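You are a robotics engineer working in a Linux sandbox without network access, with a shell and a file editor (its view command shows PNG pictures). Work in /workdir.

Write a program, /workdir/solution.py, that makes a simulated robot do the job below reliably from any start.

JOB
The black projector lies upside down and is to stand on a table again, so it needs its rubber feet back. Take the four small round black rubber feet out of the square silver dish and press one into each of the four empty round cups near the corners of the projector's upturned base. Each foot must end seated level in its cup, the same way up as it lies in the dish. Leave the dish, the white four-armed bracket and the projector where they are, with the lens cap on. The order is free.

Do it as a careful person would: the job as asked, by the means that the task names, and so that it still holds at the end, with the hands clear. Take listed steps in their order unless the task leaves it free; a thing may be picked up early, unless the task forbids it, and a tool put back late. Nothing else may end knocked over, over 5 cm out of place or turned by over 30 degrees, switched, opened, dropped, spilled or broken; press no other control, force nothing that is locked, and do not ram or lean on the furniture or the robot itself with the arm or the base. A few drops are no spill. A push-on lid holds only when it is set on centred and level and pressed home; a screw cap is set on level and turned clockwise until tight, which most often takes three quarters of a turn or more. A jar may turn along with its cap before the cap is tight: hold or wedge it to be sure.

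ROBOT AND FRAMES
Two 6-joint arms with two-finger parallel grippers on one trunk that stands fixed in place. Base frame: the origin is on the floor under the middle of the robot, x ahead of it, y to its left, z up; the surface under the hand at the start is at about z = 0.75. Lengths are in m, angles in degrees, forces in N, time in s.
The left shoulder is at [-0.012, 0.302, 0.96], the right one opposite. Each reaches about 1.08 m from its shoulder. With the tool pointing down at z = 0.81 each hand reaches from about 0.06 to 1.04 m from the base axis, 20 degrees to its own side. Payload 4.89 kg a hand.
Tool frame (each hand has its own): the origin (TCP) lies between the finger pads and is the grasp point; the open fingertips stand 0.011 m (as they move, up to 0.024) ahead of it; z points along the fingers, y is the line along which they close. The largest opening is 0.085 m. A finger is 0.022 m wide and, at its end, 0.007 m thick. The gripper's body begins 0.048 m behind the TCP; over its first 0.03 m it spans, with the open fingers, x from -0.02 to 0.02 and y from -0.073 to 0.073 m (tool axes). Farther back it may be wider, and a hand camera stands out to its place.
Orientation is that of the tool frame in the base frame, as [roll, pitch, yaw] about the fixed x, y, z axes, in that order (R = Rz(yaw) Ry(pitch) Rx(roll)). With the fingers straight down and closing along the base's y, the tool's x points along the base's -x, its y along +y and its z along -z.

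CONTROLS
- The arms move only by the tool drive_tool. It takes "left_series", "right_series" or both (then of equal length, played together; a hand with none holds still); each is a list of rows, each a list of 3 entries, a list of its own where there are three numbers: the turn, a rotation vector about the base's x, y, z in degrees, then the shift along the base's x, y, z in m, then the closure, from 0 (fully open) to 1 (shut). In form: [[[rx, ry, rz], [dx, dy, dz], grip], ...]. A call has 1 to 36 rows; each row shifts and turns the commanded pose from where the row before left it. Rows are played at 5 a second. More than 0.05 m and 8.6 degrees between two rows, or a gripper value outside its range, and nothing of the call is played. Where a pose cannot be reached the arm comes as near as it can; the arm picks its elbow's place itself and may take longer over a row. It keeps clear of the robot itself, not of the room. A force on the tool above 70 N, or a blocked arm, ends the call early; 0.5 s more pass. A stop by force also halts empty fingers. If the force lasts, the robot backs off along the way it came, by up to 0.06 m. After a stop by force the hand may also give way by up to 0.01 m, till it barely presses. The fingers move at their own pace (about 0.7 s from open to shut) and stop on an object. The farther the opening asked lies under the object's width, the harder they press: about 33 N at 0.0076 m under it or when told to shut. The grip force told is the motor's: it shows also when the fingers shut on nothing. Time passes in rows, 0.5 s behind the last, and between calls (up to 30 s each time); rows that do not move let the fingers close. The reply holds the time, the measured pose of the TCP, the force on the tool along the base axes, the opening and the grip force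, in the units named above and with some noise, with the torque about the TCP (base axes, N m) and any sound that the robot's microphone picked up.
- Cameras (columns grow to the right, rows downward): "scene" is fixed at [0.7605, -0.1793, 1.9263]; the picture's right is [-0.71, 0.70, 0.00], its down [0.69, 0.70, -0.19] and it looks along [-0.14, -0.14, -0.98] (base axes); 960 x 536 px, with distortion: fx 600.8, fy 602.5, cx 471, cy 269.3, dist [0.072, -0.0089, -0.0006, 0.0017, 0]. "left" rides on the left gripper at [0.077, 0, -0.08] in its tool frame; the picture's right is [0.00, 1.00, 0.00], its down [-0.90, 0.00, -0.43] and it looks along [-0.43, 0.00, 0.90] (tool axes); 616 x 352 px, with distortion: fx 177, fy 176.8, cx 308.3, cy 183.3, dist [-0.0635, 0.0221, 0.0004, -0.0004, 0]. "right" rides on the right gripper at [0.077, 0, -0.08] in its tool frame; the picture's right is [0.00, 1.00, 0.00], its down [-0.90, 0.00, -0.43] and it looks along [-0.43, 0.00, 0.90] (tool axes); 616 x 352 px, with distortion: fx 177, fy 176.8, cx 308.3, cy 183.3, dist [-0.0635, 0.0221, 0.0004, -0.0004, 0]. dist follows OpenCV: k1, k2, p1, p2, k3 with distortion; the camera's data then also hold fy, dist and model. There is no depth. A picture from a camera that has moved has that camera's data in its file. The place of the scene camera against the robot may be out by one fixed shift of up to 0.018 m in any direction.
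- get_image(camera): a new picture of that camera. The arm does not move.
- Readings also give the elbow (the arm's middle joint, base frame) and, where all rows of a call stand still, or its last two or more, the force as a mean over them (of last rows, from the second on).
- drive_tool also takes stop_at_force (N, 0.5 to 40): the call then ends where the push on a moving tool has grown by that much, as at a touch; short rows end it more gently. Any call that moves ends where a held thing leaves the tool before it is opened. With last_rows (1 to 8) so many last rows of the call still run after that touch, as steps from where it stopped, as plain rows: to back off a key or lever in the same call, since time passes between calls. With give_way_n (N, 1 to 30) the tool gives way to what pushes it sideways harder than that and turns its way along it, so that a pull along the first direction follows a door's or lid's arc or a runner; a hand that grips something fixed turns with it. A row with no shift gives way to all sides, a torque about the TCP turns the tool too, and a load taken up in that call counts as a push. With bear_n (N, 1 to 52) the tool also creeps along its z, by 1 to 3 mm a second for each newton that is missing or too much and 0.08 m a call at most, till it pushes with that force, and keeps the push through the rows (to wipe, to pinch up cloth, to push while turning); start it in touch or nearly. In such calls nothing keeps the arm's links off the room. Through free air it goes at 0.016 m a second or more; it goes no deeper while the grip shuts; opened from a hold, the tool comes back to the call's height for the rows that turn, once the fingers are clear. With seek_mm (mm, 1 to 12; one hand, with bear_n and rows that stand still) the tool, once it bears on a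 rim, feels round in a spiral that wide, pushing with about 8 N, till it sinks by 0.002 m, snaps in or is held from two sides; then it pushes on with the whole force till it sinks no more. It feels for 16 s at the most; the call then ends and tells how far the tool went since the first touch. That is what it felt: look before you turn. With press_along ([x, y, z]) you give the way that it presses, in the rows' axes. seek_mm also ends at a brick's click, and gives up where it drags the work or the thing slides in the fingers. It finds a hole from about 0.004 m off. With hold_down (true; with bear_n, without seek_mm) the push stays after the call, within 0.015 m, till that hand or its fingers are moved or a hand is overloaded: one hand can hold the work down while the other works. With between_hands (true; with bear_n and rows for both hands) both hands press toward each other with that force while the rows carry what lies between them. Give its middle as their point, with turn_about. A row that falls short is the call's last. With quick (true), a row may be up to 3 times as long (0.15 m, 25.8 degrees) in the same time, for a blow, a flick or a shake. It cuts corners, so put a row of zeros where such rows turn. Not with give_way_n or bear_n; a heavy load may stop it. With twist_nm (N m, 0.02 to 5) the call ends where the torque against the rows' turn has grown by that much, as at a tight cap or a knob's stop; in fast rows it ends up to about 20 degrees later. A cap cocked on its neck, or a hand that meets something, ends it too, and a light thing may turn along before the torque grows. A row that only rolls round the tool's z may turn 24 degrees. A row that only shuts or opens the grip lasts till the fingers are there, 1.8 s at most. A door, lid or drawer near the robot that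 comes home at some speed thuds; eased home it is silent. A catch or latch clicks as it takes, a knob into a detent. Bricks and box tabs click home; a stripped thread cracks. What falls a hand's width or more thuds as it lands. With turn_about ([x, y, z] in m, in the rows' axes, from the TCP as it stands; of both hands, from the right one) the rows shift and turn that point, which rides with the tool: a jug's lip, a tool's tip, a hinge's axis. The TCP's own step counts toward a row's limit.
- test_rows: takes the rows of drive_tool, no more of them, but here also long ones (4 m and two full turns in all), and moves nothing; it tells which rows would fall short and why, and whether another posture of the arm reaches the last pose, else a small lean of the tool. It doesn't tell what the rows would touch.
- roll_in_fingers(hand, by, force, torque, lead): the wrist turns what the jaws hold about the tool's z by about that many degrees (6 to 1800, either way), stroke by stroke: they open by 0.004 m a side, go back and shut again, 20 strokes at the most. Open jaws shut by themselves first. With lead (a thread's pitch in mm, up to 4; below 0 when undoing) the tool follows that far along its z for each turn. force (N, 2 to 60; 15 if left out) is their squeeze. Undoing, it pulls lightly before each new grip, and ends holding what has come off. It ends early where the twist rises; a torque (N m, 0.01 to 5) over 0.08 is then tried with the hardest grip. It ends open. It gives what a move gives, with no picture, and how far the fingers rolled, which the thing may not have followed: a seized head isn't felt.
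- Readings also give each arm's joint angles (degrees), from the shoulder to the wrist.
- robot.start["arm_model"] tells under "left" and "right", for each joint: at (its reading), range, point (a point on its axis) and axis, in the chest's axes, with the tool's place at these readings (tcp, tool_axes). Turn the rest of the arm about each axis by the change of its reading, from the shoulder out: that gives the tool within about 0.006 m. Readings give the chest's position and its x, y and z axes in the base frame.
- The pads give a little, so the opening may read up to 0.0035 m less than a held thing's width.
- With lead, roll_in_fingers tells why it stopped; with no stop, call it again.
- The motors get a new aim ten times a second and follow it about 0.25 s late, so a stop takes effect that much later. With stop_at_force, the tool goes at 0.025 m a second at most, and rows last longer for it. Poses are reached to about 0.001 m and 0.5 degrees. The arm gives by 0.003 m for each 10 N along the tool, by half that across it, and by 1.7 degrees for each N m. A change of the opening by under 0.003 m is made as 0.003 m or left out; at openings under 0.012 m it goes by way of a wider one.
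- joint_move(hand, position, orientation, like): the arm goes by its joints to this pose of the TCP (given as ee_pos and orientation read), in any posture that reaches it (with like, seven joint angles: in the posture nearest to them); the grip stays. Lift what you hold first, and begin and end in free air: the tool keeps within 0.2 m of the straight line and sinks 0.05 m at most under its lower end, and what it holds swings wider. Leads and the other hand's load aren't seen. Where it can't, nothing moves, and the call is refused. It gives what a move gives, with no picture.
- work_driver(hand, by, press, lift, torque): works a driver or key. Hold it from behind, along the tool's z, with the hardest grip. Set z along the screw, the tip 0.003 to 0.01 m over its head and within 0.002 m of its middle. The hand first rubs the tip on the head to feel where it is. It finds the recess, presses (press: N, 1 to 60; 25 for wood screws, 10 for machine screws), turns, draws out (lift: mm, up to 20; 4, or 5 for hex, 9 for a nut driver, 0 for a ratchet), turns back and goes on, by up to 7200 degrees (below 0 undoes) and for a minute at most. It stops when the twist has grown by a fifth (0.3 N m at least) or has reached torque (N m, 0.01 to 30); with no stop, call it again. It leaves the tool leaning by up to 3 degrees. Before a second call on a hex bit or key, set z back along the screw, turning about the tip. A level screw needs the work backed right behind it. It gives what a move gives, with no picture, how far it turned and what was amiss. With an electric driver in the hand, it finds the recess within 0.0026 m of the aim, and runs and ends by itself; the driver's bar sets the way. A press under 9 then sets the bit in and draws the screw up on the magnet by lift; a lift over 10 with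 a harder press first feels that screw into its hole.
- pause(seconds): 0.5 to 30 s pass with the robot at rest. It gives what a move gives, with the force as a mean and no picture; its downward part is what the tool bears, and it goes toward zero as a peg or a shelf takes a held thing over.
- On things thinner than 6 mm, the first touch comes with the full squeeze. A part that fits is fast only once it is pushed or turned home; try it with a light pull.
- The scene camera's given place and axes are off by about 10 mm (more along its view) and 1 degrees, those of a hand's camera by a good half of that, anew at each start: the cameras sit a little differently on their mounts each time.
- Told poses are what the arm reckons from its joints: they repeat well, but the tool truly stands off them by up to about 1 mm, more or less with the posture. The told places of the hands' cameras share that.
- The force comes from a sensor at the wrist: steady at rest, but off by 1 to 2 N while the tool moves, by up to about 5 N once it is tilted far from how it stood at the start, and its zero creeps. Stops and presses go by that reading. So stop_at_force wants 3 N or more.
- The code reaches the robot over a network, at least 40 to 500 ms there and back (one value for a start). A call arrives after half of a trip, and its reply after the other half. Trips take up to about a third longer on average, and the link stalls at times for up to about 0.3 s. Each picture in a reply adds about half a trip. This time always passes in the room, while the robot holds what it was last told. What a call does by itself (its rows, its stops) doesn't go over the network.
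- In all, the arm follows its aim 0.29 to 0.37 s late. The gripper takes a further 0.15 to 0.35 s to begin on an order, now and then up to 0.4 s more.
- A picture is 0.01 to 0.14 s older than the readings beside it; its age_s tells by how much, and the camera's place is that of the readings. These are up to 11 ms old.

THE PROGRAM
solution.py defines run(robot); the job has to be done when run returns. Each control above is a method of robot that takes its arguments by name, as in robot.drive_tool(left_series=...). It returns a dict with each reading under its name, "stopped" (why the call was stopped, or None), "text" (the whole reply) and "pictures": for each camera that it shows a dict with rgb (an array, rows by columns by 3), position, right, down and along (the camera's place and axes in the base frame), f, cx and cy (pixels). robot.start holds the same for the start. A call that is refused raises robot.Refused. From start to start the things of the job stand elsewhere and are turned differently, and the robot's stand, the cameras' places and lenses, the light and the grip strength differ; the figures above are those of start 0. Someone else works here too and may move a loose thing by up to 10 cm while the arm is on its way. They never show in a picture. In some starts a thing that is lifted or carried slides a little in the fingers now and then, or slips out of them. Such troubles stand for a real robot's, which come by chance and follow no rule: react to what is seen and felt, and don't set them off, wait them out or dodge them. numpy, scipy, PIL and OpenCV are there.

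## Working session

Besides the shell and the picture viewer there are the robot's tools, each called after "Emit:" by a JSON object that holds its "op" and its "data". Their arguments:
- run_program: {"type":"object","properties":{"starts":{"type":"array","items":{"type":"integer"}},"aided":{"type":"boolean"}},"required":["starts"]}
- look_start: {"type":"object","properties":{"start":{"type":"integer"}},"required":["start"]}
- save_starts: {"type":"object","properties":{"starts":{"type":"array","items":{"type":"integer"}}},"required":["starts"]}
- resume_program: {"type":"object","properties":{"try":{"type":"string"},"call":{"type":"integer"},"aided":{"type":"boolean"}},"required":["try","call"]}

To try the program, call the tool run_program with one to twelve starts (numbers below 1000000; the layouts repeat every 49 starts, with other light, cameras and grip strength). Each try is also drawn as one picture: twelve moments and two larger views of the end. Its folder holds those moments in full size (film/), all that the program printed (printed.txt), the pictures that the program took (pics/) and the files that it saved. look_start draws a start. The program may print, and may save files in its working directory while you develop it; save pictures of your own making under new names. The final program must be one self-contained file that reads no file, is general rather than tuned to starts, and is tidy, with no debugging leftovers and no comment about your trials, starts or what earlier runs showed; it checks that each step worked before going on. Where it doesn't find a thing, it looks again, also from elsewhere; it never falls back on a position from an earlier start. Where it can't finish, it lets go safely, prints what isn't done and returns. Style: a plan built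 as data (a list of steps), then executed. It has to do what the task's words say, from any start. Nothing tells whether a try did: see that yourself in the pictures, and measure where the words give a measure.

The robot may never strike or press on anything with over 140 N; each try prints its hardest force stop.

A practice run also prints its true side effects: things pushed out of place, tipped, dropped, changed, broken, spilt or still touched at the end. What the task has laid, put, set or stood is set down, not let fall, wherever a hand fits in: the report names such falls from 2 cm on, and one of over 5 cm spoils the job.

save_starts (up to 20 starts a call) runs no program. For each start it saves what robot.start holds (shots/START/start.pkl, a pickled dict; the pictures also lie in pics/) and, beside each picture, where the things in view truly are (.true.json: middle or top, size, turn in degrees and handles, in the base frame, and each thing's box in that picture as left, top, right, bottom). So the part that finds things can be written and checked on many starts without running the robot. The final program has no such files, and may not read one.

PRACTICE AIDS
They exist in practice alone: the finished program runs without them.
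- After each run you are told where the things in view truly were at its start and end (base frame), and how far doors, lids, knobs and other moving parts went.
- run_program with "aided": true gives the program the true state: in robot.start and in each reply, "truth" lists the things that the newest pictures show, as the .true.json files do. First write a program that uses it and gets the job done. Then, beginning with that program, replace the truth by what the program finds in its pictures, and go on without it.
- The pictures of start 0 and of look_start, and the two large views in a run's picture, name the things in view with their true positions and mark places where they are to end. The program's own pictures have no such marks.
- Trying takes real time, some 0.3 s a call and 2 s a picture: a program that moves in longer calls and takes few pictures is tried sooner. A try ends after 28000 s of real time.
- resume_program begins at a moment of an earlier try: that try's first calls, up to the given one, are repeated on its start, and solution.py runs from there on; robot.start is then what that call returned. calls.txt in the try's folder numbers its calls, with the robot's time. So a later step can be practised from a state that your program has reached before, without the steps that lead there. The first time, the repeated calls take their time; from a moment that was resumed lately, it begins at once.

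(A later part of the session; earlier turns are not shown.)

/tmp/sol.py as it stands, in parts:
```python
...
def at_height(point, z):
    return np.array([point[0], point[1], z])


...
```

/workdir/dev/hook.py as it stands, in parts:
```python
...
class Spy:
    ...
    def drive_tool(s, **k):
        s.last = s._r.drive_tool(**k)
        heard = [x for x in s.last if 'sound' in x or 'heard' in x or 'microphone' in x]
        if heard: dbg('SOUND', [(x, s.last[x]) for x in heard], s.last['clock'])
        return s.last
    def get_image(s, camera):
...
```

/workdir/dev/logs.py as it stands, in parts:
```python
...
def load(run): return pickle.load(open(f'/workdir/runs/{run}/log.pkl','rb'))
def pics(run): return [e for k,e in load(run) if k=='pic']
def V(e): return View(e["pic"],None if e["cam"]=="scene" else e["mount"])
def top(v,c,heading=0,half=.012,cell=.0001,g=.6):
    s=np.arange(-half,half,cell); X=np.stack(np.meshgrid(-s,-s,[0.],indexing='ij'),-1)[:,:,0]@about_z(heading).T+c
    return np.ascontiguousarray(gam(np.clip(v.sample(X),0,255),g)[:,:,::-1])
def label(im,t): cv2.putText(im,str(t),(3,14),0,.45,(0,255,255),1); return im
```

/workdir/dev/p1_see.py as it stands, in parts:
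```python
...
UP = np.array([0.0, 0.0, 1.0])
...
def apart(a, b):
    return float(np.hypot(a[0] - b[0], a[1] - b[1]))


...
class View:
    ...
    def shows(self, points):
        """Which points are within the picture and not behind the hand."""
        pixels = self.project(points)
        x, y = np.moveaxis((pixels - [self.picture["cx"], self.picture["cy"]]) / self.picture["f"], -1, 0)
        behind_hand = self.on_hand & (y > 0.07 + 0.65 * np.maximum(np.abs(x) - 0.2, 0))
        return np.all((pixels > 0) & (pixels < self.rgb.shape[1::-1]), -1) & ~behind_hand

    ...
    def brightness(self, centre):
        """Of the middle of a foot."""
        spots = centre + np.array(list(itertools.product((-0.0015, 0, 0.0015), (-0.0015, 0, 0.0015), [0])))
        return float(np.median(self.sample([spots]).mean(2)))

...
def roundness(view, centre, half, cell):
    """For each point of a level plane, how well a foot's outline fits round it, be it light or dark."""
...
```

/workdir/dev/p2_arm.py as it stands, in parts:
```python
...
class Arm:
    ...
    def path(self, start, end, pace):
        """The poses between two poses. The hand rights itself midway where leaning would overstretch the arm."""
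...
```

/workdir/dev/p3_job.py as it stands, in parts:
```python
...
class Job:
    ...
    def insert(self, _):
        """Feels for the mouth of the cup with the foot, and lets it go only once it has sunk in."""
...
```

View /workdir/runs/023_start4/film.png

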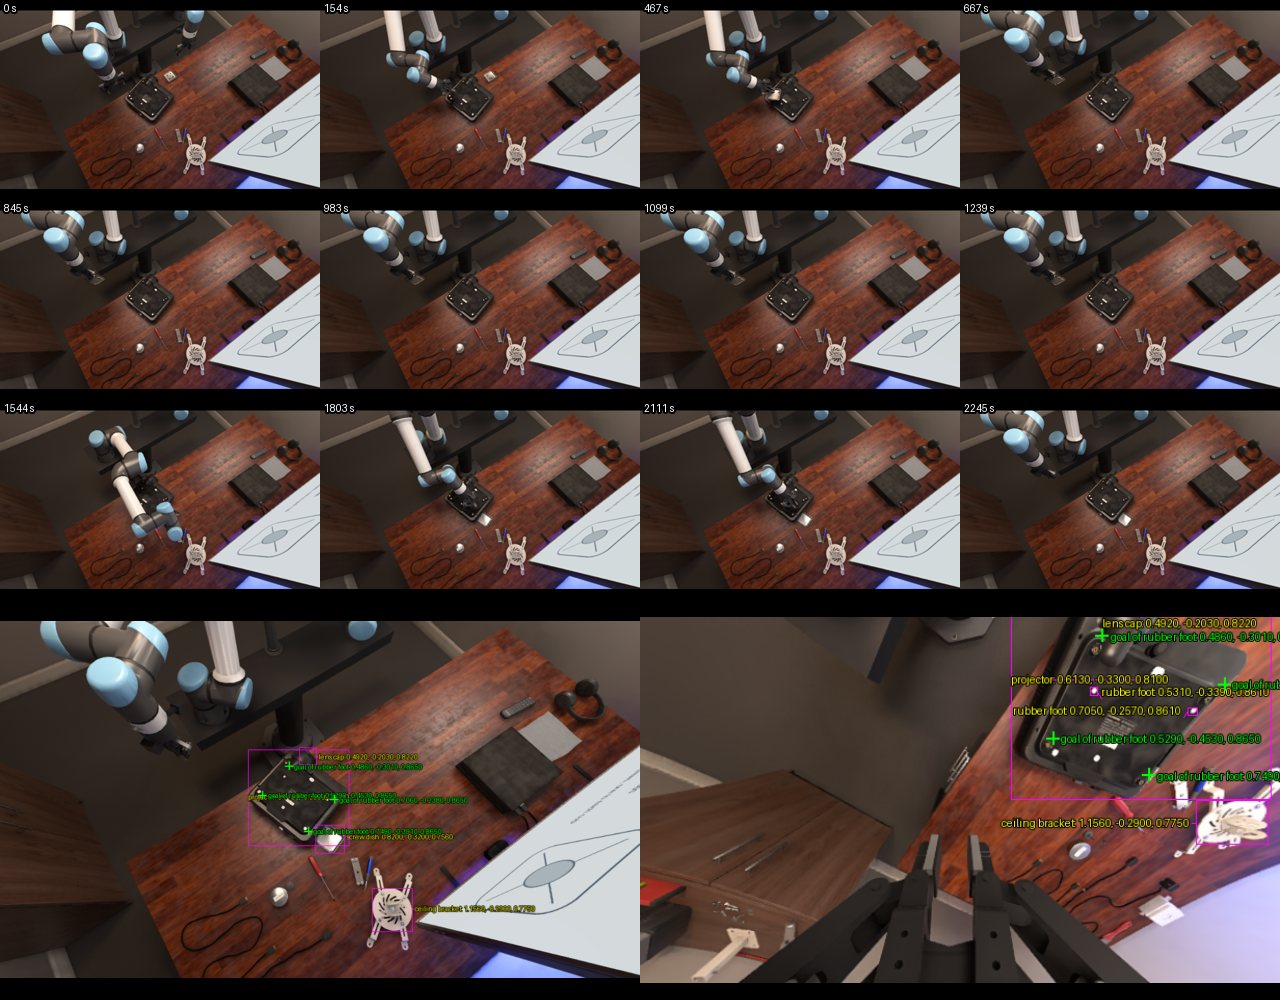

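```bash
cd /workdir; for s in 2 4; do echo "#### $s"; grep -n -v "^  cal\|^  cup\|dish score\|^projector\|level\|^dish" runs/023_start$s/dbg.txt | sed -n '33,62p' | cut -c1-250; done
```

```text
#### 2
92:TROUBLE carry left arm: the foot slipped out of the fingers at [ 0.6591 -0.0202  0.8194] []
93:== measure vent side front 261.2
99:== fetch vent side front 276.8
103:foot 1 None 4.9 1.0
104:grip floor -2.3 up 0.4 0.0104 26.5
105:held [0.5 0.1 1.9] true None
106:== carry vent side front 298.5
109:  held None 26.5
112:  held None 27.3
115:  held None 27.0
116:TROUBLE carry the cup is not where it was at [0.7669 0.1183 0.8772] []
121:STOP None [-32.8  46.9  10.8] 0.0104
126:STOP None [-33.7  48.3  10.6] 0.0104
131:STOP None [-32.9  46.6   9.9] 0.0104
132:== measure lens side rear 415.0
133:STOP None [ -1.2   1.1 -42. ] 0.0104
134:TROUBLE measure left arm: it fell short of its aim at [ 0.9312 -0.1436  0.958 ] []
139:STOP None [-33.6  46.8  10.7] 0.0104
144:STOP None [-32.9  47.4  10.7] 0.0104
149:STOP None [-33.2  47.   10.7] 0.0104
150:== measure lens side front 522.3
151:STOP None [ -1.3   0.9 -37.9] 0.0104
152:TROUBLE measure left arm: it fell short of its aim at [ 0.9308 -0.1434  0.9621] []
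157:STOP None [-33.2  47.1  10.2] 0.0104
162:STOP None [-33.3  47.7  10.2] 0.0104
167:STOP None [-33.9  46.9  11.1] 0.0104
168:== measure vent side rear 627.6
176:TROUBLE measure the projector's base is not at its height at [0.926  0.0728 0.864 ] []
185:SOUND [('heard', 'thud, thud')] 701.8
186:STOP stopped in row 12 (left hand): the held thing left the tool; the commanded pose is now the measured one [ 37.9 -26.6  -0.2] 0.0
#### 4
83:== carry vent side front 227.7
85:  held ([1.3, 0.8, 0.1], 1) 25.8
86:== regrip vent side front 242.5
87:  ledge 0.94 [-0.3, -0.7, 1.6] guess [-0.3, -1.5, 1.6] bright 67 129
88:grip floor -0.5 up 0.7 0.0099 25.4
89:held [ 0.3 -0.1 -0.2] true ([0.4, 0.9, 0.2], 0)
90:== insert vent side front 263.6
91:STOP stopped in row 3 (right hand): the held thing left the tool; the commanded pose is now the measured one [-0.2  0.2  0.7] 0.0057
92:TROUBLE insert right arm: the foot slipped out of the fingers at [ 0.7057 -0.2394  0.8776] [([0.55, -0.065, 0.757], 0), ([0.555, -0.05, 0.757], 0), ([0.494, -0.043, 0.758], 149)]
93:== measure lens side rear 267.6
99:== fetch lens side rear 284.0
103:foot 2 [1.3, -1.2, -0.7] 5.0 0.98
104:grip floor -1.1 up 0.2 0.0099 25.6
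105:held [-0.   0.3  0.9] true ([1.2, -0.3, 0.5], 0)
106:== carry lens side rear 314.1
109:  held ([1.0, 0.1, 1.1], 0) 25.1
112:  held ([1.3, -0.0, 1.3], 0) 25.6
115:  held ([1.0, 0.1, 1.2], 0) 25.8
116:TROUBLE carry the cup is not where it was at [ 0.5485 -0.4949  0.8768] [([0.548, -0.494, 0.878], 0), ([0.706, -0.258, 0.861], 180), ([0.55, -0.434, 0.878], 151)]
144:== measure lens side front 438.1
152:TROUBLE measure the projector's base is not at its height at [ 0.5347 -0.3294  0.87  ] [([0.534, -0.329, 0.871], 7), ([0.706, -0.258, 0.861], 180), ([0.509, -0.295, 0.878], 9), ([0.528, -0.278, 0.879], 171)]
186:== measure vent side rear 589.1
194:TROUBLE measure nothing was under the fingers at [ 0.3929 -0.211   0.8527] [([0.392, -0.211, 0.854], 6), ([0.355, -0.188, 0.859], 6), ([0.367, -0.166, 0.859], 174)]
226:== measure vent side front 730.0
234:TROUBLE measure nothing was under the fingers at [ 0.3681 -0.3035  0.8514] [([0.368, -0.304, 0.852], 5), ([0.34, -0.27, 0.856], 5), ([0.359, -0.252, 0.857], 175)]
266:== measure lens side rear 867.8
274:TROUBLE measure the projector's base is not at its height at [ 0.5595 -0.2602  0.8701] [([0.559, -0.26, 0.871], 7), ([0.706, -0.258, 0.861], 180), ([0.542, -0.221, 0.876], 7), ([0.565, -0.21, 0.877], 173)]
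304:== measure lens side front 1007.5
312:TROUBLE measure the projector's base is not at its height at [ 0.5389 -0.3373  0.8697] [([0.538, -0.337, 0.87], 6), ([0.706, -0.258, 0.861], 180), ([0.532, -0.295, 0.877], 9), ([0.557, -0.291, 0.877], 171)]
324:STOP None [-8.  -2.2 -0.8] 0.0099
```

```bash
cd /workdir; cat dev/logs.py; sed -n 76,82p runs/023_start4/dbg.txt | cut -c1-200; sed -n 82,115p runs/023_start2/dbg.txt | cut -c1-200; python3 - <<'E'
import sys; sys.path.insert(0,'dev')
import pickle, numpy as np, cv2
out=[]
for s,t0,t1 in ((2,270,320),(4,284,335)):
    L=pickle.load(open(f'runs/023_start{s}/log.pkl','rb'))
    P=[e for k,e in L if k=='pic' and t0<(e['clock'] or 0)<t1]
    print(s,[(round(e['clock']),e['where'][1:3]) for e in P])
    P=[e for e in P if 'sight_cup' in e['where'] or 'foot_in_dish' in e['where']]
    sel=[e for e in P if 'foot_in_dish' in e['where']][-1:]+[e for e in P if 'carry' in e['where']][:1]
    out.append(np.hstack([e['pic']['rgb'] for e in sel]))
cv2.imwrite('/tmp/a.png',np.vstack(out)[:,:,::-1])
E
```

```text
import sys,pickle; sys.path[:0]=['/tmp','/workdir/dev']
from sol import *; from view import grid,gam,crop
def load(run): return pickle.load(open(f'/workdir/runs/{run}/log.pkl','rb'))
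def pics(run): return [e for k,e in load(run) if k=='pic']
def V(e): return View(e["pic"],None if e["cam"]=="scene" else e["mount"])
def top(v,c,heading=0,half=.012,cell=.0001,g=.6):
    s=np.arange(-half,half,cell); X=np.stack(np.meshgrid(-s,-s,[0.],indexing='ij'),-1)[:,:,0]@about_z(heading).T+c
    return np.ascontiguousarray(gam(np.clip(v.sample(X),0,255),g)[:,:,::-1])
def label(im,t): cv2.putText(im,str(t),(3,14),0,.45,(0,255,255),1); return im
== fetch vent side front 197.9
  dish score 0.87 ([0.0, 2.0], 0.0)
dish ([0.0, 2.0], 0.0) None
  dish score 0.72 ([-2.0, -2.0], 0.0)
foot 3 [0.6, -1.3, 0.3] 4.9 0.98
grip floor -2.1 up 0.6 0.0103 25.4
held [0.6 0.3 1.5] true ([1.0, 0.2, 1.9], 0)
== fetch vent side rear 225.2
  dish score 0.71 ([-1.0, -0.0], 0.0)
dish ([-1.0, -0.0], 0.0) ([-7.9, -0.6], -0.2)
  dish score 0.72 ([1.0, 2.0], 0.0)
foot 2 None 5.0 0.94
grip floor -2.0 up 0.2 0.01 26.5
held [0.3 0.  1.8] true None
== carry vent side rear 250.4
TEST mid
STOP None [ 0.3 -1.1 -0.6] 0.0064
TROUBLE carry left arm: the foot slipped out of the fingers at [ 0.6591 -0.0202  0.8194] []
== measure vent side front 261.2
projector ([-1.7, -0.6], -0.0)
  cup None vs guess [1.9 0.4] 3.4 1.0
  cup None vs guess [2.2 0.3] 3.4 1.0
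  cup None vs guess [2.  0.5] 3.4 1.0
  level 0.5 local [-0.1  2.1]
== fetch vent side front 276.8
  dish score 0.71 ([-1.0, -0.0], 0.0)
dish ([-1.0, -0.0], 0.0) ([-8.4, -0.4], -0.2)
  dish score 0.73 ([1.0, 2.0], 0.0)
foot 1 None 4.9 1.0
grip floor -2.3 up 0.4 0.0104 26.5
held [0.5 0.1 1.9] true None
== carry vent side front 298.5
  cup None vs guess [3.1 0.2] 3.0 0.56
  cup None vs guess [-2.1  0.6] 7.1 0.4
  held None 26.5
  cup None vs guess [-1.2 -0.9] 3.0 0.52
  cup None vs guess [0.5 1.7] 5.7 0.46
  held None 27.3
  cup None vs guess [-0.6  0.1] 4.1 0.29
  cup None vs guess [ 1.1 -0.4] 5.4 0.4
  held None 27.0
2 [(271, ['sight_cup', 'measure']), (282, ['look_over', 'find']), (285, ['look_from_near', 'foot_in_dish']), (286, ['look_from_near', 'foot_in_dish']), (309, ['sight_cup', 'carry']), (310, ['sight_cup', 'carry']), (312, ['sight_cup', 'carry']), (312, ['tall', 'execute']), (315, ['look_over', 'find']), (318, ['look_over', 'find'])]
4 [(290, ['look_over', 'find']), (295, ['look_from_near', 'foot_in_dish']), (297, ['look_from_near', 'foot_in_dish']), (326, ['sight_cup', 'carry']), (327, ['sight_cup', 'carry']), (328, ['sight_cup', 'carry']), (328, ['tall', 'execute']), (333, ['look_over', 'find'])]
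```

View /tmp/a.png

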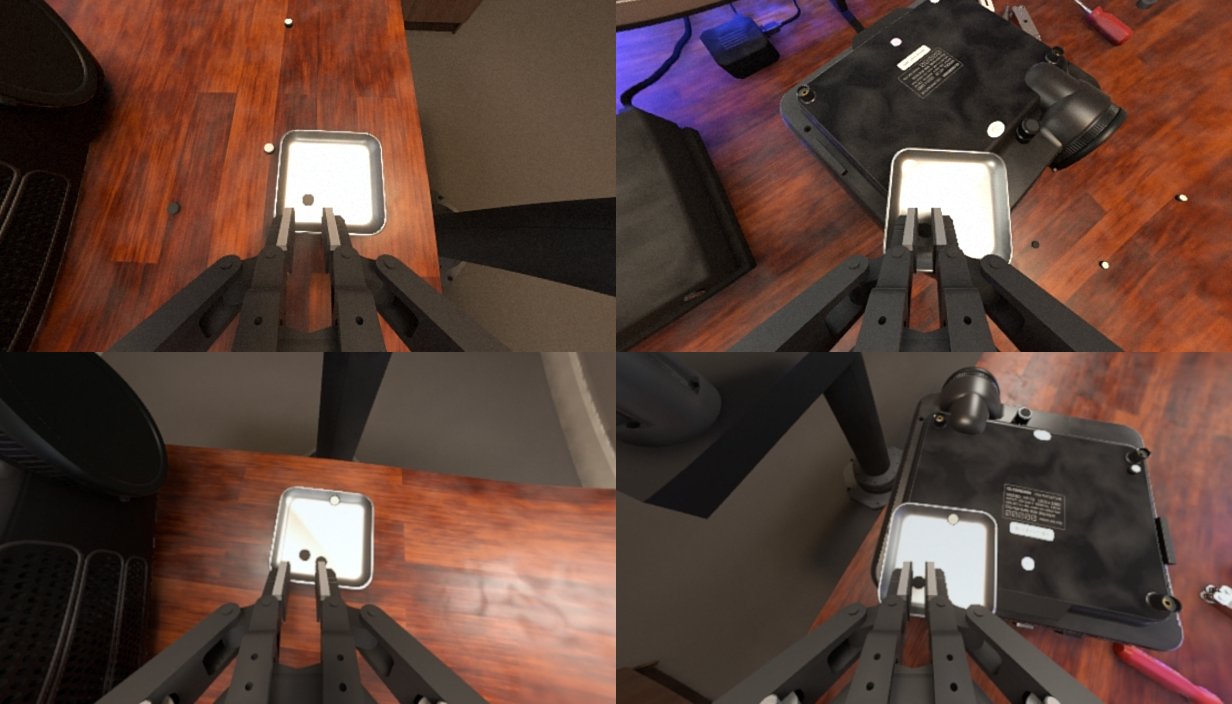

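```bash
cd /workdir; ls runs/023_start2 | head; awk '{print}' runs/023_start2/calls.txt | head -3; grep -n " 28[3-9]\.\| 29[0-9]\.\| 30[0-3]\." runs/023_start2/calls.txt | cut -c1-160 | head -40; cat dev/tests_flip.py | head -30
```

```text
calls.txt
dbg.txt
film
film.png
log.pkl
pics
printed.txt
solution.py
1 3.0 s drive_tool
2 6.1 s drive_tool
3 6.2 s get_image
180:180 284.6 s drive_tool
181:181 284.8 s get_image
182:182 286.4 s drive_tool
183:183 286.5 s get_image
184:184 287.7 s drive_tool
185:185 288.9 s drive_tool
186:186 290.2 s drive_tool
187:187 292.9 s drive_tool
188:188 293.9 s drive_tool
189:189 295.2 s drive_tool
190:190 297.0 s drive_tool
191:191 298.5 s drive_tool
192:192 298.6 s get_image
193:193 300.8 s drive_tool
194:194 303.4 s drive_tool
TESTS = {}
def run(robot):
    job = Job(robot); job.scene()
    T = TRUE['all']; job.dish = Place(T['screw dish']['centre'], 0); job.projector = Place(T['projector']['centre'], T['projector']['yaw'])
    arm = job.arm; mid = job.dish.point((0, 0), DISH_FLOOR)
    def feet(at=mid):
        job.look_from_near(at, arm.heading, LEAN, (-0.06, 0.01, 0.035))
        if 'screw dish' in TRUE['all']: job.dish = Place(TRUE['all']['screw dish']['centre'], TRUE['all']['screw dish']['yaw'])
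        return sorted([(np.array(t['centre']), t['tilt']) for t in _named('rubber foot') if apart(t['centre'], mid) < 0.07], key=lambda f: apart(f[0], mid))
    h = arm.heading_at(mid, 20); arm.travel(mid + [-0.05, 0, 0.04], h, LEAN)
    for k in range(6):
        F = feet()
        if len(F) < 2: break
        try: job.pinch(F[0][0], h, LEAN)
        except Trouble: continue
        arm.rise(0.775); arm.move(at_height(mid + [0.03 * k, -0.3, 0], 0.77)); job.let_go(); arm.rise(0.79)
    h = arm.heading_at(mid, 95); ax = about_z(h)[:, 0]
    V = dict(A=(0, -16), B=(-1.5, -16), C=(-3, -16), D=(-1, -22), E=(-1, -8))
    for name in 'AABBCCDDEEAABBCCDDEE':
        try:
            off, t1 = V[name]
            f, tilt = feet()[0]; side = 45 < tilt < 135
            if apart(f, mid) > 0.012 and not side:
                job.pinch(f, job.way_to_foot(arm, at_height(f, DISH_FLOOR), LEAN)[1], LEAN); arm.move(at_height(mid, 0.768)); job.let_go(); f, tilt = feet()[0]
            if side: off, t1 = -1.5, 0
            c = at_height(f, DISH_FLOOR) - off / 1000 * ax
            arm.move(grip=OPEN, rest=0); arm.move(c + 0.016 * UP, h, 69); arm.move(c + 0.007 * UP)
            z = arm.touch(0.014)[2]; arm.settle(at_height(c, z + 0.0004)); arm.move(grip=PINCH, rest=2)
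            w = arm.reading('width'); arm.shift(up=0.016, pace=0.007); a = theld(arm, True)
            arm.move(tilt=t1, pace=0.03); b = theld(arm, True)
```

```bash
cd /workdir; cat > solution.py <<'E'
import numpy as np
def run(robot):
    def say(t,r): print(t, r['left_ee_pos'], r['left_ft_force'], r['left_ft_torque'], r['left_width'], r['left_gripper_force'], r['stopped'], [(x['name'][:6],x['centre'],x.get('tilt')) for x in r.get('truth',[]) if 'dish' in x['name'] or 'rubber' in x['name']])
    def go(d,g,n=1,rest=2): return robot.drive_tool(left_series=[[[0,0,0],[v/n for v in d],g]]*n+[[[0,0,0],[0,0,0],g]]*rest)
    def look(t):
        r=robot.get_image(camera='left'); print(t,[(x['name'][:6],x['centre'],x.get('tilt')) for x in r.get('truth',[]) if 'dish' in x['name'] or 'rubber' in x['name']])
    say('start',robot.start)
    say('rest',go([0,0,0],0.78))
    say('pinch',go([0,0,0],0.93))
    for k in range(5): say('up',go([0,0,0.002],0.93)); 
    look('lifted')
    say('open',go([0,0,0],0.78)); look('opened')
    say('up',go([0,0,0.01],0.78)); look('away')
E
```

```text
(no output)
```

Emit:
{"op": "resume_program", "data": {"try": "023_start2", "call": 189, "aided": true}}

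```text
start 2: the program ran to its end; ended at 310 s after 12 calls; force stops 0; side effects: foot was dropped, not set down; picture: runs/024_start2/film.png
truly, at the start (base frame, m): lens side rear foot cup top [0.999, -0.106, 0.865], turned -80.0 degrees; lens side front foot cup top [0.843, -0.134, 0.865], turned -80.0 degrees; vent side rear foot cup top [0.96, 0.119, 0.865], turned -80.0 degrees; vent side front foot cup top [0.804, 0.092, 0.865], turned -80.0 degrees; screw dish middle [0.53, -0.05, 0.756], turned -90.0 degrees; projector middle [0.885, -0.01, 0.81], turned -80.0 degrees; lens cap middle [0.746, -0.117, 0.822], turned -80.0 degrees; ceiling bracket middle [1.156, -0.29, 0.775], turned -90.0 degrees; focus ring middle [0.755, -0.116, 0.822], turned to 20.0 degrees (shut 0.0, open 120.0); tilt foot middle [0.793, -0.042, 0.857], turned -80.0 degrees; cross-head screwdriver middle [0.925, -0.436, 0.761], turned 85.0 degrees
truly, at the end (base frame, m): 
truly, parts that move: focus ring turns from 0 (shut) to 120 (open) degrees: 20 at the start, 20 to 20 on the way, 20 at the end; inner pliers handle turns from 0 (shut) to 172 (open) degrees: -0 at the start, -0 to -0 on the way, -0 at the end; outer pliers handle turns from 0 (shut) to 172 (open) degrees: -0 at the start, -0 to -0 on the way, -0 at the end; first bracket arm slides from -46 (shut) to 24 (open) mm: -0 at the start, -0 to -0 on the way, -0 at the end; second bracket arm slides from -48 (shut) to 22 (open) mm: 0 at the start, 0 to 0 on the way, 0 at the end; bracket yoke turns from 0 (shut) to 360 (open) degrees: 0 at the start, 0 to 0 on the way, 0 at the end
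start [0.5485, -0.0208, 0.7797] [1.0, 0.1, 3.6] [0.34, 0.12, -0.1] 0.0189 0.0 None [('screw ', [0.531, -0.046, 0.756], 0)]
rest [0.5486, -0.0208, 0.7798] [0.9, 0.0, 3.5] [0.35, 0.11, -0.1] 0.0189 0.1 None [('screw ', [0.531, -0.046, 0.756], 0)]
pinch [0.5485, -0.0208, 0.7798] [1.0, 0.0, 3.8] [0.37, 0.11, -0.1] 0.0104 27.7 None [('screw ', [0.531, -0.046, 0.756], 0)]
up [0.5488, -0.0207, 0.7817] [0.7, 0.1, 3.6] [0.34, 0.08, -0.08] 0.0104 27.2 None [('screw ', [0.531, -0.046, 0.756], 0)]
up [0.5486, -0.021, 0.7839] [0.6, -0.2, 3.6] [0.37, 0.07, -0.07] 0.0104 28.0 None [('screw ', [0.531, -0.046, 0.756], 0)]
up [0.5488, -0.0207, 0.7858] [0.8, -0.3, 3.4] [0.36, 0.09, -0.09] 0.0104 27.6 None [('screw ', [0.531, -0.046, 0.756], 0)]
up [0.5489, -0.021, 0.7878] [1.2, 0.0, 3.4] [0.32, 0.14, -0.14] 0.0104 27.7 None [('screw ', [0.531, -0.046, 0.756], 0)]
up [0.5487, -0.021, 0.7899] [1.1, 0.1, 3.6] [0.34, 0.13, -0.12] 0.0104 27.3 None [('screw ', [0.531, -0.046, 0.756], 0)]
lifted []
open [0.5487, -0.021, 0.79] [1.3, 0.2, 3.7] [0.35, 0.15, -0.13] 0.0189 0.1 None []
opened []
up [0.5487, -0.0208, 0.7994] [0.9, -0.1, 3.3] [0.33, 0.11, -0.09] 0.0189 0.0 None []
away []
```

```bash
cd /workdir; ls runs/024_start2/pics | head -20; python3 - <<'E'
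import cv2,glob,numpy as np
F=sorted(glob.glob('/workdir/runs/024_start2/pics/*left*.png'))[-4:]
print(F)
I=[cv2.resize(cv2.imread(f)[100:300,200:420],None,fx=1.6,fy=1.6) for f in F]
cv2.imwrite('/tmp/a.png',np.hstack(I))
E
```

```text
232_left.json
232_left.png
234_left.json
234_left.png
236_left.json
236_left.png
['/workdir/runs/024_start2/pics/232_left.png', '/workdir/runs/024_start2/pics/234_left.png', '/workdir/runs/024_start2/pics/236_left.png']
```

View /tmp/a.png

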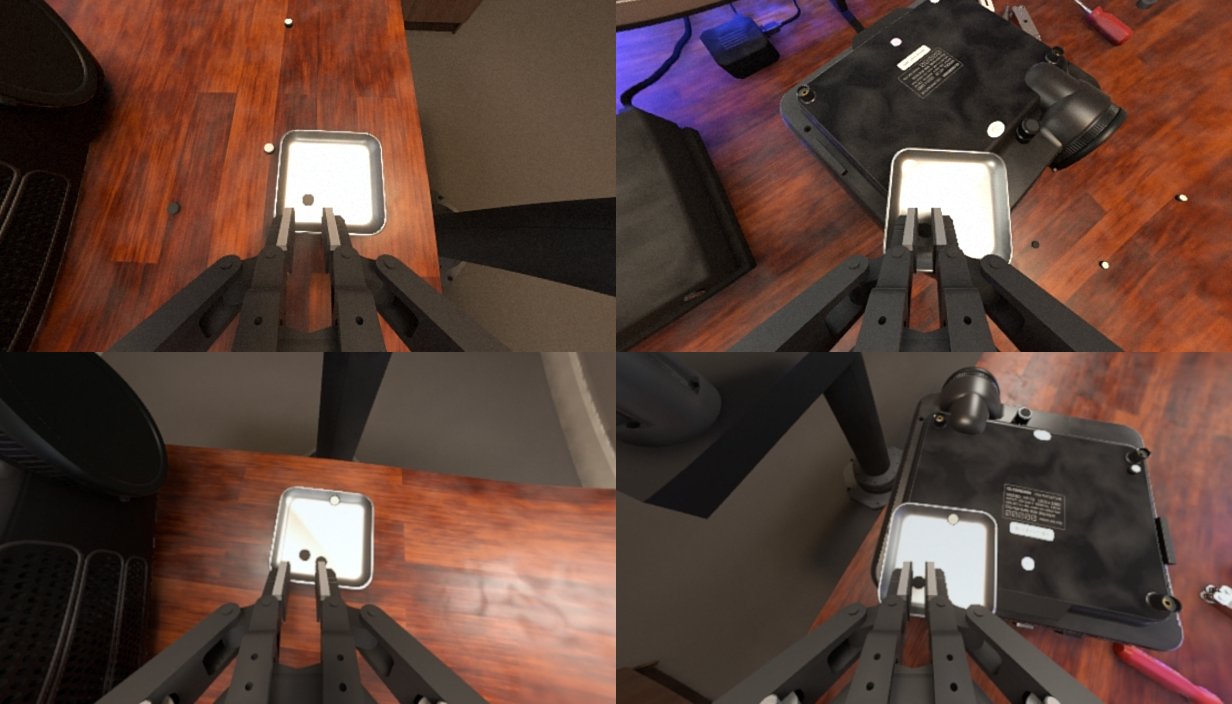

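```bash
cd /workdir; cat > solution.py <<'E'
import numpy as np
def run(robot):
    def say(t,r): print(t, r['left_ee_pos'], r['left_ft_force'], r['left_ft_torque'], r['left_width'], r['left_gripper_force'], r['stopped'], [(x['name'][:6],x['centre'],x.get('tilt')) for x in r.get('truth',[]) if 'dish' in x['name'] or 'rubber' in x['name']])
    def go(d,g,n=1,rest=2): return robot.drive_tool(left_series=[[[0,0,0],[v/n for v in d],g]]*n+[[[0,0,0],[0,0,0],g]]*rest)
    def look(t):
        for c in ('left','scene'):
            r=robot.get_image(camera=c); print(t,[(x['name'][:6],x['centre'],x.get('tilt')) for x in r.get('truth',[]) if 'dish' in x['name'] or 'rubber' in x['name']])
    say('start',robot.start)
    look('lifted')
    say('rest',go([0,0,0],0.93,rest=5))
    say('open',go([0,0,0],0.78,rest=5)); look('opened')
    say('up',go([0,0,0.01],0.78)); look('away')
E
```

```text
(no output)
```

Emit:
{"op": "resume_program", "data": {"try": "023_start2", "call": 191, "aided": true}}

```text
start 2: the program ran to its end; ended at 306 s after 9 calls; force stops 0; side effects: foot was dropped, not set down; picture: runs/025_start2/film.png
truly, at the start (base frame, m): lens side rear foot cup top [0.999, -0.106, 0.865], turned -80.0 degrees; lens side front foot cup top [0.843, -0.134, 0.865], turned -80.0 degrees; vent side rear foot cup top [0.96, 0.119, 0.865], turned -80.0 degrees; vent side front foot cup top [0.804, 0.092, 0.865], turned -80.0 degrees; screw dish middle [0.53, -0.05, 0.756], turned -90.0 degrees; projector middle [0.885, -0.01, 0.81], turned -80.0 degrees; lens cap middle [0.746, -0.117, 0.822], turned -80.0 degrees; ceiling bracket middle [1.156, -0.29, 0.775], turned -90.0 degrees; focus ring middle [0.755, -0.116, 0.822], turned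 to 20.0 degrees (shut 0.0, open 120.0); tilt foot middle [0.793, -0.042, 0.857], turned -80.0 degrees; cross-head screwdriver middle [0.925, -0.436, 0.761], turned 85.0 degrees
truly, at the end (base frame, m): 
truly, parts that move: focus ring turns from 0 (shut) to 120 (open) degrees: 20 at the start, 20 to 20 on the way, 20 at the end
start [0.5486, -0.0209, 0.7933] [1.0, -0.1, 2.9] [0.34, 0.11, -0.11] 0.0104 27.1 None []
lifted []
lifted []
rest [0.5486, -0.0209, 0.7933] [1.0, -0.1, 3.0] [0.36, 0.1, -0.11] 0.0104 27.0 None []
open [0.5486, -0.0209, 0.7933] [1.1, -0.2, 3.6] [0.36, 0.12, -0.11] 0.0192 0.1 None []
opened []
opened []
up [0.5488, -0.0209, 0.8031] [0.8, 0.1, 3.5] [0.32, 0.1, -0.1] 0.0192 0.0 None []
away []
away []
```

```bash
cd /workdir; python3 - <<'E'
import cv2,glob,numpy as np
F=sorted(glob.glob('/workdir/runs/025_start2/pics/*left*.png'))[-4:]
I=[cv2.resize(cv2.imread(f)[100:300,200:420],None,fx=1.6,fy=1.6) for f in F]
cv2.imwrite('/tmp/a.png',np.hstack(I))
E
```

```text
(no output)
```

View /tmp/a.png

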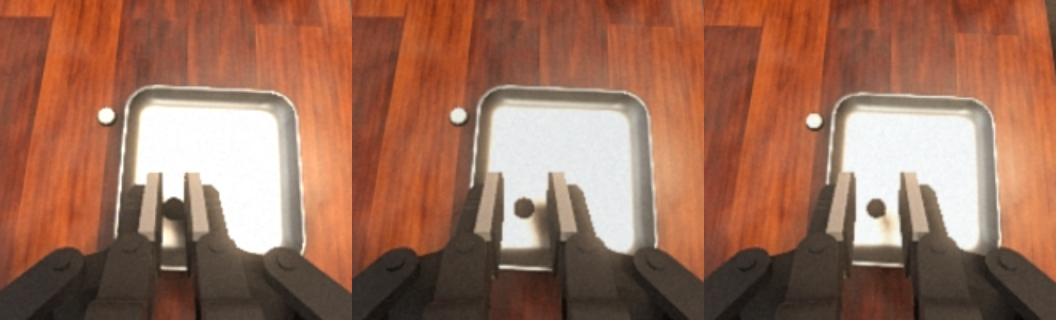

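```bash
cd /workdir; for s in 1 3; do echo "#### $s"; grep -n "TROUBLE\|TEST\|lies\|turn\|^foot\|grip floor\|inspect.*(\|STOP" runs/023_start$s/dbg.txt | sed 's/np.float[0-9]*//g; s/TROUBLE/TR/' | cut -c1-230 | head -40; done
```

```text
#### 1
32:foot 2 [0.2, 0.7, 0.3] 4.9 0.88
33:grip floor -2.9 up 0.2 0.01 27.0
36:TEST high
38:STOP None [-0.2 -0.9 -0.1] 0.0065
39:TR carry left arm: the foot slipped out of the fingers at [0.5717 0.0123 0.8769] [([0.6, -0.07, 0.756], 0), ([0.564, -0.071, 0.756], 0), ([0.6, -0.034, 0.756], 0), ([0.563, 0.016, 0.752], 180)]
50:foot 2 [-0.1, 0.4, 0.3] 4.9 1.0
51:grip floor -2.9 up 0.8 0.01 27.5
54:TEST high
56:STOP None [0.1 0.2 0. ] 0.006
57:TR carry left arm: the foot slipped out of the fingers at [0.6037 0.003  0.877 ] [([0.6, -0.07, 0.756], 0), ([0.564, -0.071, 0.756], 0), ([0.592, 0.027, 0.753], 0), ([0.563, 0.016, 0.752], 180)]
68:foot 2 [0.2, 1.3, 0.3] 5.0 0.92
69:grip floor -2.7 up 0.6 0.0105 27.8
72:TEST edge
74:STOP None [ 0.2 -0.2 -0.1] 0.0055
75:TR carry left arm: the foot slipped out of the fingers at [0.5711 0.1603 0.8769] [([0.6, -0.07, 0.756], 0), ([0.515, 0.158, 0.755], 90), ([0.592, 0.027, 0.753], 0), ([0.563, 0.016, 0.752], 180)]
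86:foot 1 [-0.2, 0.4, 0.3] 4.9 1.0
87:grip floor -2.9 up 0.4 0.0105 28.5
95:grip floor -1.3 up 0.8 0.01 16.2
98:STOP stopped in row 8 (left hand): the force on the tool changed by as much as was asked; the commanded pose now lies on the row's line, as far along as the tool got [-0.   1.7  5.2] 0.002
99:TR insert left arm: the foot slipped out of the fingers at [0.5113 0.2419 0.8693] [([0.509, 0.239, 0.868], 0), ([0.515, 0.158, 0.755], 90), ([0.592, 0.027, 0.753], 0), ([0.563, 0.016, 0.752], 180)]
112:  inspect [0.5113 0.2419 0.8586] 0.06 [((0.48), np.True_, [-4.2, -2.6, -7.0])]
115:  inspect [0.6037 0.003  0.75  ] 0.06 [((0.88), np.False_, [-0.3, 0.0, 0.5]), ((0.69), np.True_, [0.7, 0.0, -0.5])]
116:  inspect [0.5627 0.016  0.75  ] 0.008 [((0.82), np.False_, [-0.3, 0.0, 0.5])]
117:  lies 4.3 20.0 ([-1.4, 1.7, -2.3], 180) [1. 0. 0.]
118:grip floor -2.8 up 0.5 0.0105 27.9
120:turn over 1.0 240.0
121:grip floor -2.7 up 0.9 0.01 27.9
123:  turned ([9.7, -1.2, -14.4], 0)
124:grip floor -2.8 up 0.3 0.006 0.0
125:TR fetch the fingers missed the foot at [ 0.5786 -0.0544  0.7537] [([0.581, -0.048, 0.757], 0), ([0.515, 0.158, 0.755], 90), ([0.592, 0.027, 0.753], 0), ([0.509, 0.239, 0.868], 0)]
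136:foot 1 [-0.4, 0.7, -0.7] 4.9 1.0
137:grip floor -2.8 up 0.7 0.01 27.6
144:grip floor -1.7 up 0.5 0.01 27.7
164:  inspect [ 0.5802 -0.053   0.7538] 0.06 [((0.45), np.True_, [39.2, -100.0, -0.5])]
166:  inspect [0.5627 0.016  0.75  ] 0.06 [((0.72), np.True_, [0.7, 0.0, -0.5])]
167:  inspect [0.5927 0.027  0.75  ] 0.008 [((0.68), np.True_, [0.7, -1.0, -0.5])]
168:  lies 4.2 5.0 ([-1.7, 0.8, -1.2], 0) [-0.2588  0.9659  0.    ]
169:grip floor -2.7 up 0.6 0.0105 27.7
176:grip floor -1.4 up 0.2 0.01 27.8
213:  inspect [0.5927 0.026  0.75  ] 0.06 [((0.61), np.False_, [19.7, -174.0, -2.5]), ((0.43), np.True_, [104.7, -63.0, -2.5])]
#### 3
32:foot 4 [0.8, 0.1, 0.3] 5.0 1.0
33:grip floor -2.2 up 0.8 0.0104 25.4
36:TEST high
37:STOP None [-0.5  0.4 -0.1] 0.0064
38:TR carry right arm: the foot slipped out of the fingers at [0.6157 0.0159 0.8769] [([0.598, -0.018, 0.756], 0), ([0.562, -0.018, 0.756], 0), ([0.614, 0.013, 0.757], 0), ([0.562, 0.018, 0.756], 0)]
49:foot 3 [0.7, -0.1, 0.3] 5.0 1.0
50:grip floor -2.4 up 0.5 0.0099 24.7
53:TEST high
55:STOP None [-0.3 -0.1  0.3] 0.0064
56:TR carry right arm: the foot slipped out of the fingers at [ 0.5976 -0.0204  0.8773] [([0.597, -0.017, 0.756], 0), ([0.561, -0.018, 0.756], 0), ([0.613, 0.014, 0.757], 0), ([0.599, -0.032, 0.756], 180)]
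67:foot 2 [0.4, 0.1, 0.3] 5.0 1.0
69:grip floor -2.2 up 0.2 0.0104 24.4
72:TEST edge
74:STOP None [ 0.1 -1.1 -0.1] 0.0064
75:TR carry right arm: the foot slipped out of the fingers at [0.6726 0.0014 0.8769] []
86:foot 1 None 5.0 1.0
88:grip floor -2.1 up 0.2 0.0099 24.8
95:grip floor -0.9 up 0.5 0.0099 23.7
115:  inspect [0.6726 0.0014 0.847 ] 0.06 [((0.88), np.False_, None), ((0.66), np.True_, None)]
116:  inspect [ 0.6406 -0.0056  0.75  ] 0.008 [((0.89), np.False_, None)]
117:  lies 4.9 40.0 ([-0.4, -1.4, -2.9], 180) [0.9659 0.2588 0.    ]
118:grip floor -2.1 up 0.9 0.0104 24.7
120:turn over 1.16 240.0
121:grip floor -2.1 up -0.1 0.0104 24.1
123:  turned ([11.1, -1.7, -14.7], 0)
124:grip floor -2.3 up 0.5 0.0067 0.1
125:TR fetch the fingers missed the foot at [0.5804 0.0053 0.7545] [([0.604, -0.029, 0.756], 180), ([0.58, -0.002, 0.757], 0), ([0.618, 0.017, 0.757], 0), ([0.743, 0.053, 0.868], 0)]
136:foot 1 [0.6, 0.1, -0.7] 5.0 1.0
137:grip floor -2.1 up 0.1 0.0099 24.3
144:grip floor -1.0 up 0.3 0.0099 24.2
164:  inspect [0.5799 0.0045 0.7538] 0.06 [((0.51), np.True_, [-5.1, -3.5, -0.7])]
165:  inspect [0.6129 0.0135 0.7538] 0.008 [((0.56), np.True_, [-3.1, -0.5, -0.7])]
166:  inspect [ 0.6406 -0.0056  0.75  ] 0.06 [((0.54), np.False_, [-4.4, -1.6, -0.7]), ((0.42), np.True_, [72.6, -46.6, -3.5])]
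168:  inspect [0.6726 0.0014 0.847 ] 0.06 [((0.65), np.True_, [-3.4, -0.6, -0.7])]
169:  inspect [ 0.5976 -0.0204  0.7538] 0.06 [((0.54), np.False_, [-5.4, -5.4, -0.7]), ((0.46), np.False_, [0.6, 1.6, 0.3])]
171:  inspect [0.6157 0.0159 0.7538] 0.06 [((0.51), np.True_, [-4.3, -3.1, -0.7]), ((0.44), np.True_, [17.7, 26.9, -4.5])]
173:  inspect [0.584  0.004  0.7538] 0.06 [((0.52), np.False_, [-5.0, -4.0, -0.7]), ((0.43), np.False_, [1.0, 1.0, 0.3]), ((0.43), np.True_, [18.0, -2.0, -4.5])]
174:  inspect [ 0.8418 -0.0518  0.8586] 0.03 [((0.5), np.True_, [93.3, -77.3, -9.0]), ((0.43), np.False_, [128.8, -79.3, -13.0])]
177:  inspect [ 0.8596 -0.0573  0.8586] 0.03 [((0.48), np.False_, [98.6, 111.2, -9.0]), ((0.44), np.False_, [127.1, -80.3, -9.0])]
178:  inspect [ 0.8756 -0.0618  0.8586] 0.008 [((0.45), np.False_, [99.1, 111.2, -11.0])]
```

```bash
cd /workdir; cp runs/023_start3/solution.py /tmp/sol.py; python3 - <<'E'
import sys; sys.path.insert(0,'dev')
from logs import *
rows=[]
for run,t0 in (('023_start3',520),('023_start14',900)):
    P=[e for e in pics(run) if e['clock'] and e['clock']>t0]
    A=[e for e in P if 'foot_in_dish' in e['where']][:3]+[e for e in P if 'inspect' in e['where']][:2]
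    r=[]
    for e in A:
        T=[t for t in e['truth'] if 'dish' in t['name']]
        c=np.array(T[0]['centre']) if T else c
        r.append(label(top(V(e),at_height(c,.757),0,.06,.0005,.9),(round(e['clock']),e['where'][1][:8],round(e['heading']))))
    rows.append(np.hstack(r))
    print([(t['centre'],t['tilt']) for t in A[0]['truth'] if 'rubber' in t['name'] or 'dish' in t['name']])
cv2.imwrite('/tmp/a.png',np.vstack(rows))
E
grep -n "TROUBLE\|TEST\|lies\|turn\|STOP" runs/023_start14/dbg.txt | sed 's/np.float[0-9]*//g; s/TROUBLE/TR/' | cut -c1-230 | head -16;  grep -n "TROUBLE\|TEST\|lies\|turn\|STOP" runs/023_start13/dbg.txt | sed 's/np.float[0-9]*//g; s/TROUBLE/TR/' | cut -c1-230 | head -18
```

```text
[([0.604, -0.029, 0.756], 180), ([0.58, -0.002, 0.757], 0), ([0.618, 0.017, 0.757], 0), ([0.743, 0.053, 0.868], 0), ([0.584, 0.004, 0.756], 0)]
[([0.771, 0.37, 0.868], 0), ([0.628, -0.04, 0.756], 180), ([0.543, 0.359, 0.868], 0), ([0.661, -0.059, 0.757], 0), ([0.628, -0.043, 0.756], 0)]
36:TEST high
38:STOP None [-0.3  0.2 -0.5] 0.0065
39:TR carry left arm: the foot slipped out of the fingers at [ 0.6167 -0.0144  0.8765] [([0.648, -0.068, 0.756], 0), ([0.616, -0.016, 0.757], 0)]
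54:TEST high
56:STOP None [ 0.9 -0.4 -0.1] 0.0065
57:TR carry left arm: the foot slipped out of the fingers at [ 0.6533 -0.0345  0.8769] [([0.612, -0.032, 0.756], 0)]
93:TEST flip
96:turn over 1.56 270.0
97:TR fetch there is no room to turn the foot over at [ 0.6314 -0.0478  0.7687] [([0.664, -0.062, 0.757], 0), ([0.615, -0.013, 0.757], 0), ([0.647, -0.03, 0.756], 0)]
164:  lies 5.1 5.0 ([51.7, 45.1, -1.9], 0) [0.2588 0.9659 0.    ]
165:STOP stopped in row 3 (left hand): the held thing left the tool; the commanded pose is now the measured one [-1.4 -0.7 -0.3] 0.0017
166:TR fetch left arm: stopped in row 3 (left hand): the held thing left the tool; the commanded pose is now the measured one at [ 0.6146 -0.0159  0.7548] [([0.771, 0.37, 0.868], 0), ([0.615, -0.009, 0.757], 14), ([0.543, 0.359, 0
207:  lies 5.0 5.0 ([54.4, 42.8, -1.8], 0) [0.5   0.866 0.   ]
210:turn over 1.11 270.0
213:  turned ([1.7, -5.0, -16.3], 90)
217:  turned ([4.7, 0.4, -15.1], 180)
36:TEST high
38:STOP None [-0.9 -0.1  0. ] 0.0068
39:TR carry left arm: the foot slipped out of the fingers at [ 0.5779 -0.0561  0.877 ] [([0.578, -0.057, 0.757], 0)]
54:TEST edge
55:STOP None [ 0.  -0.4  0.5] 0.0048
56:TR carry left arm: the foot slipped out of the fingers at [ 0.6518 -0.003   0.8775] [([0.598, -0.068, 0.756], 0), ([0.598, -0.032, 0.756], 0)]
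92:TEST flip
95:turn over 3.0 20.0
96:TR fetch there is no room to turn the foot over at [ 0.5752 -0.0758  0.7678] [([0.598, -0.068, 0.756], 0), ([0.638, 0.0, 0.752], 180), ([0.598, -0.032, 0.756], 0)]
166:  lies 12.8 5.0 None [-0.866  0.5    0.   ]
172:  lies 12.6 5.0 None [0.9659 0.2588 0.    ]
178:STOP stopped in row 5 (left hand): the force on the tool passed its limit at 112 N (the readings are from after the stop); the commanded pose is now the measured one [ 0.4 -1.3 30.3] 0.0
179:TR fetch left arm: stopped in row 5 (left hand): the force on the tool passed its limit at 112 N (the readings are from after the stop); the commanded pose is now the measured one at [ 0.6382 -0.0003  0.7983] [([0.638, 0.0, 0.
194:STOP stopped in row 5 (left hand): the force on the tool passed its limit at 84 N (the readings are from after the stop); the commanded pose is now the measured one [-0.6 -0.7 25.9] 0.002
195:TR fetch left arm: stopped in row 5 (left hand): the force on the tool passed its limit at 84 N (the readings are from after the stop); the commanded pose is now the measured one at [0.6376 0.     0.7939] []
210:  lies 4.5 40.0 None [0.5   0.866 0.   ]
213:turn over 1.89 240.0
214:TR fetch there is no room to turn the foot over at [ 0.5828 -0.053   0.7683] [([0.583, -0.054, 0.756], 180)]
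```

View /tmp/a.png

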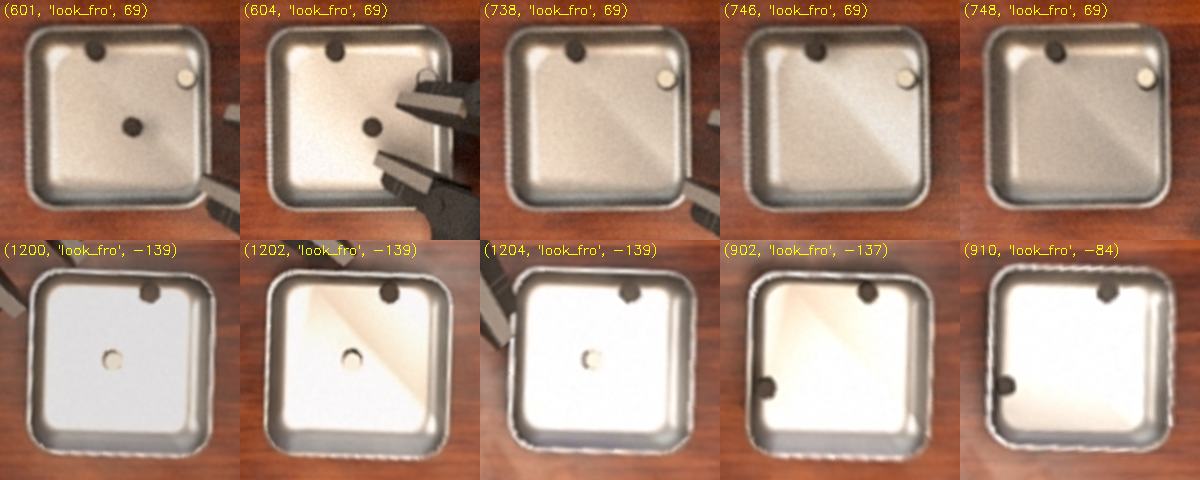

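```bash
cd /workdir
cat > dev/t_round.py <<'E'
import sys; sys.path.insert(0,'/workdir/dev')
from logs import *
import collections
R=collections.defaultdict(list)
for run in sys.argv[1:]:
    for e in pics(run)[::2]:
        if e['cam']=='scene' or not e['truth'] or not ('inspect' in e['where'] or 'foot_in_dish' in e['where']): continue
        v=V(e); D=[t for t in e['truth'] if 'dish' in t['name']]
        for t in e['truth']:
            c=np.array(t['centre'])
            if 'rubber' not in t['name'] or c[2]>.77 or apart(c,v.position)>0.06 or not v.shows(c[None]+[[.008,0,0],[-.008,0,0],[0,.008,0],[0,-.008,0]]).all(): continue
            d=np.abs(c[:2]-D[0]['centre'][:2]).max() if D else 1
            where='mid' if d<.027 else 'wall' if d<.042 else 'outwall' if d<.06 else 'table'
            kind='dark' if t['tilt']<30 else 'white' if t['tilt']>150 else 'edge'
            if len(R[where,kind])>60: continue
            p,s=roundness(v,c+(0.0015 if kind!='edge' else 0)*UP,0.007,0.0005); k=np.unravel_index(s.argmax(),s.shape)
            R[where,kind].append((s[k],apart(p[k],c)*1000,v.brightness(p[k])))
for k,a in sorted(R.items()):
    a=np.array(a); print(k,len(a),'score',np.percentile(a[:,0],[0,10,50,90,100]).round(2),'err',np.percentile(a[:,1],[50,90,100]).round(1),'bright',np.percentile(a[:,2],[0,50,100]).round())
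E
python3 dev/t_round.py 023_start1 023_start3 023_start14 023_start13 019_start8 020_start37 022_start24 022_start35 2>&1 | tail -20
```

```text
Traceback (most recent call last):
  File "/workdir/dev/t_round.py", line 10, in <module>
    c=np.array(t['centre'])
               ~^^^^^^^^^^
KeyError: 'centre'
```

```bash
cd /workdir; sed -i "s/for t in e\['truth'\]:$/for t in [t for t in e['truth'] if 'rubber' in t['name']]:/" dev/t_round.py; time python3 dev/t_round.py 023_start1 023_start3 023_start14 023_start13 019_start8 2>&1 | tail -20
```

```text
('mid', 'dark') 9 score [0.93 0.94 0.94 0.97 0.97] err [0.7 1.8 1.8] bright [ 49.  84. 134.]
('mid', 'white') 2 score [0.7  0.7  0.71 0.71 0.71] err [0.6 0.7 0.7] bright [200. 218. 235.]
('outwall', 'dark') 1 score [0.78 0.78 0.78 0.78 0.78] err [2.7 2.7 2.7] bright [43. 43. 43.]
('outwall', 'edge') 3 score [0.26 0.29 0.4  0.4  0.41] err [4.6 6.6 7.2] bright [45. 50. 53.]
('outwall', 'white') 3 score [0.79 0.8  0.86 0.89 0.9 ] err [1.1 1.1 1.1] bright [177. 206. 227.]
('table', 'dark') 4 score [0.83 0.84 0.86 0.91 0.93] err [1.6 2.4 2.5] bright [45. 47. 64.]
('table', 'edge') 8 score [0.24 0.24 0.3  0.39 0.4 ] err [2.1 2.5 2.5] bright [34. 36. 43.]
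('wall', 'dark') 34 score [0.52 0.54 0.6  0.67 0.71] err [1.3 2.1 2.5] bright [50. 58. 92.]
('wall', 'white') 37 score [0.56 0.67 0.71 0.75 0.77] err [1.1 1.5 1.8] bright [196. 211. 229.]
real	0m3.034s
user	0m1.354s
sys	0m1.661s
```

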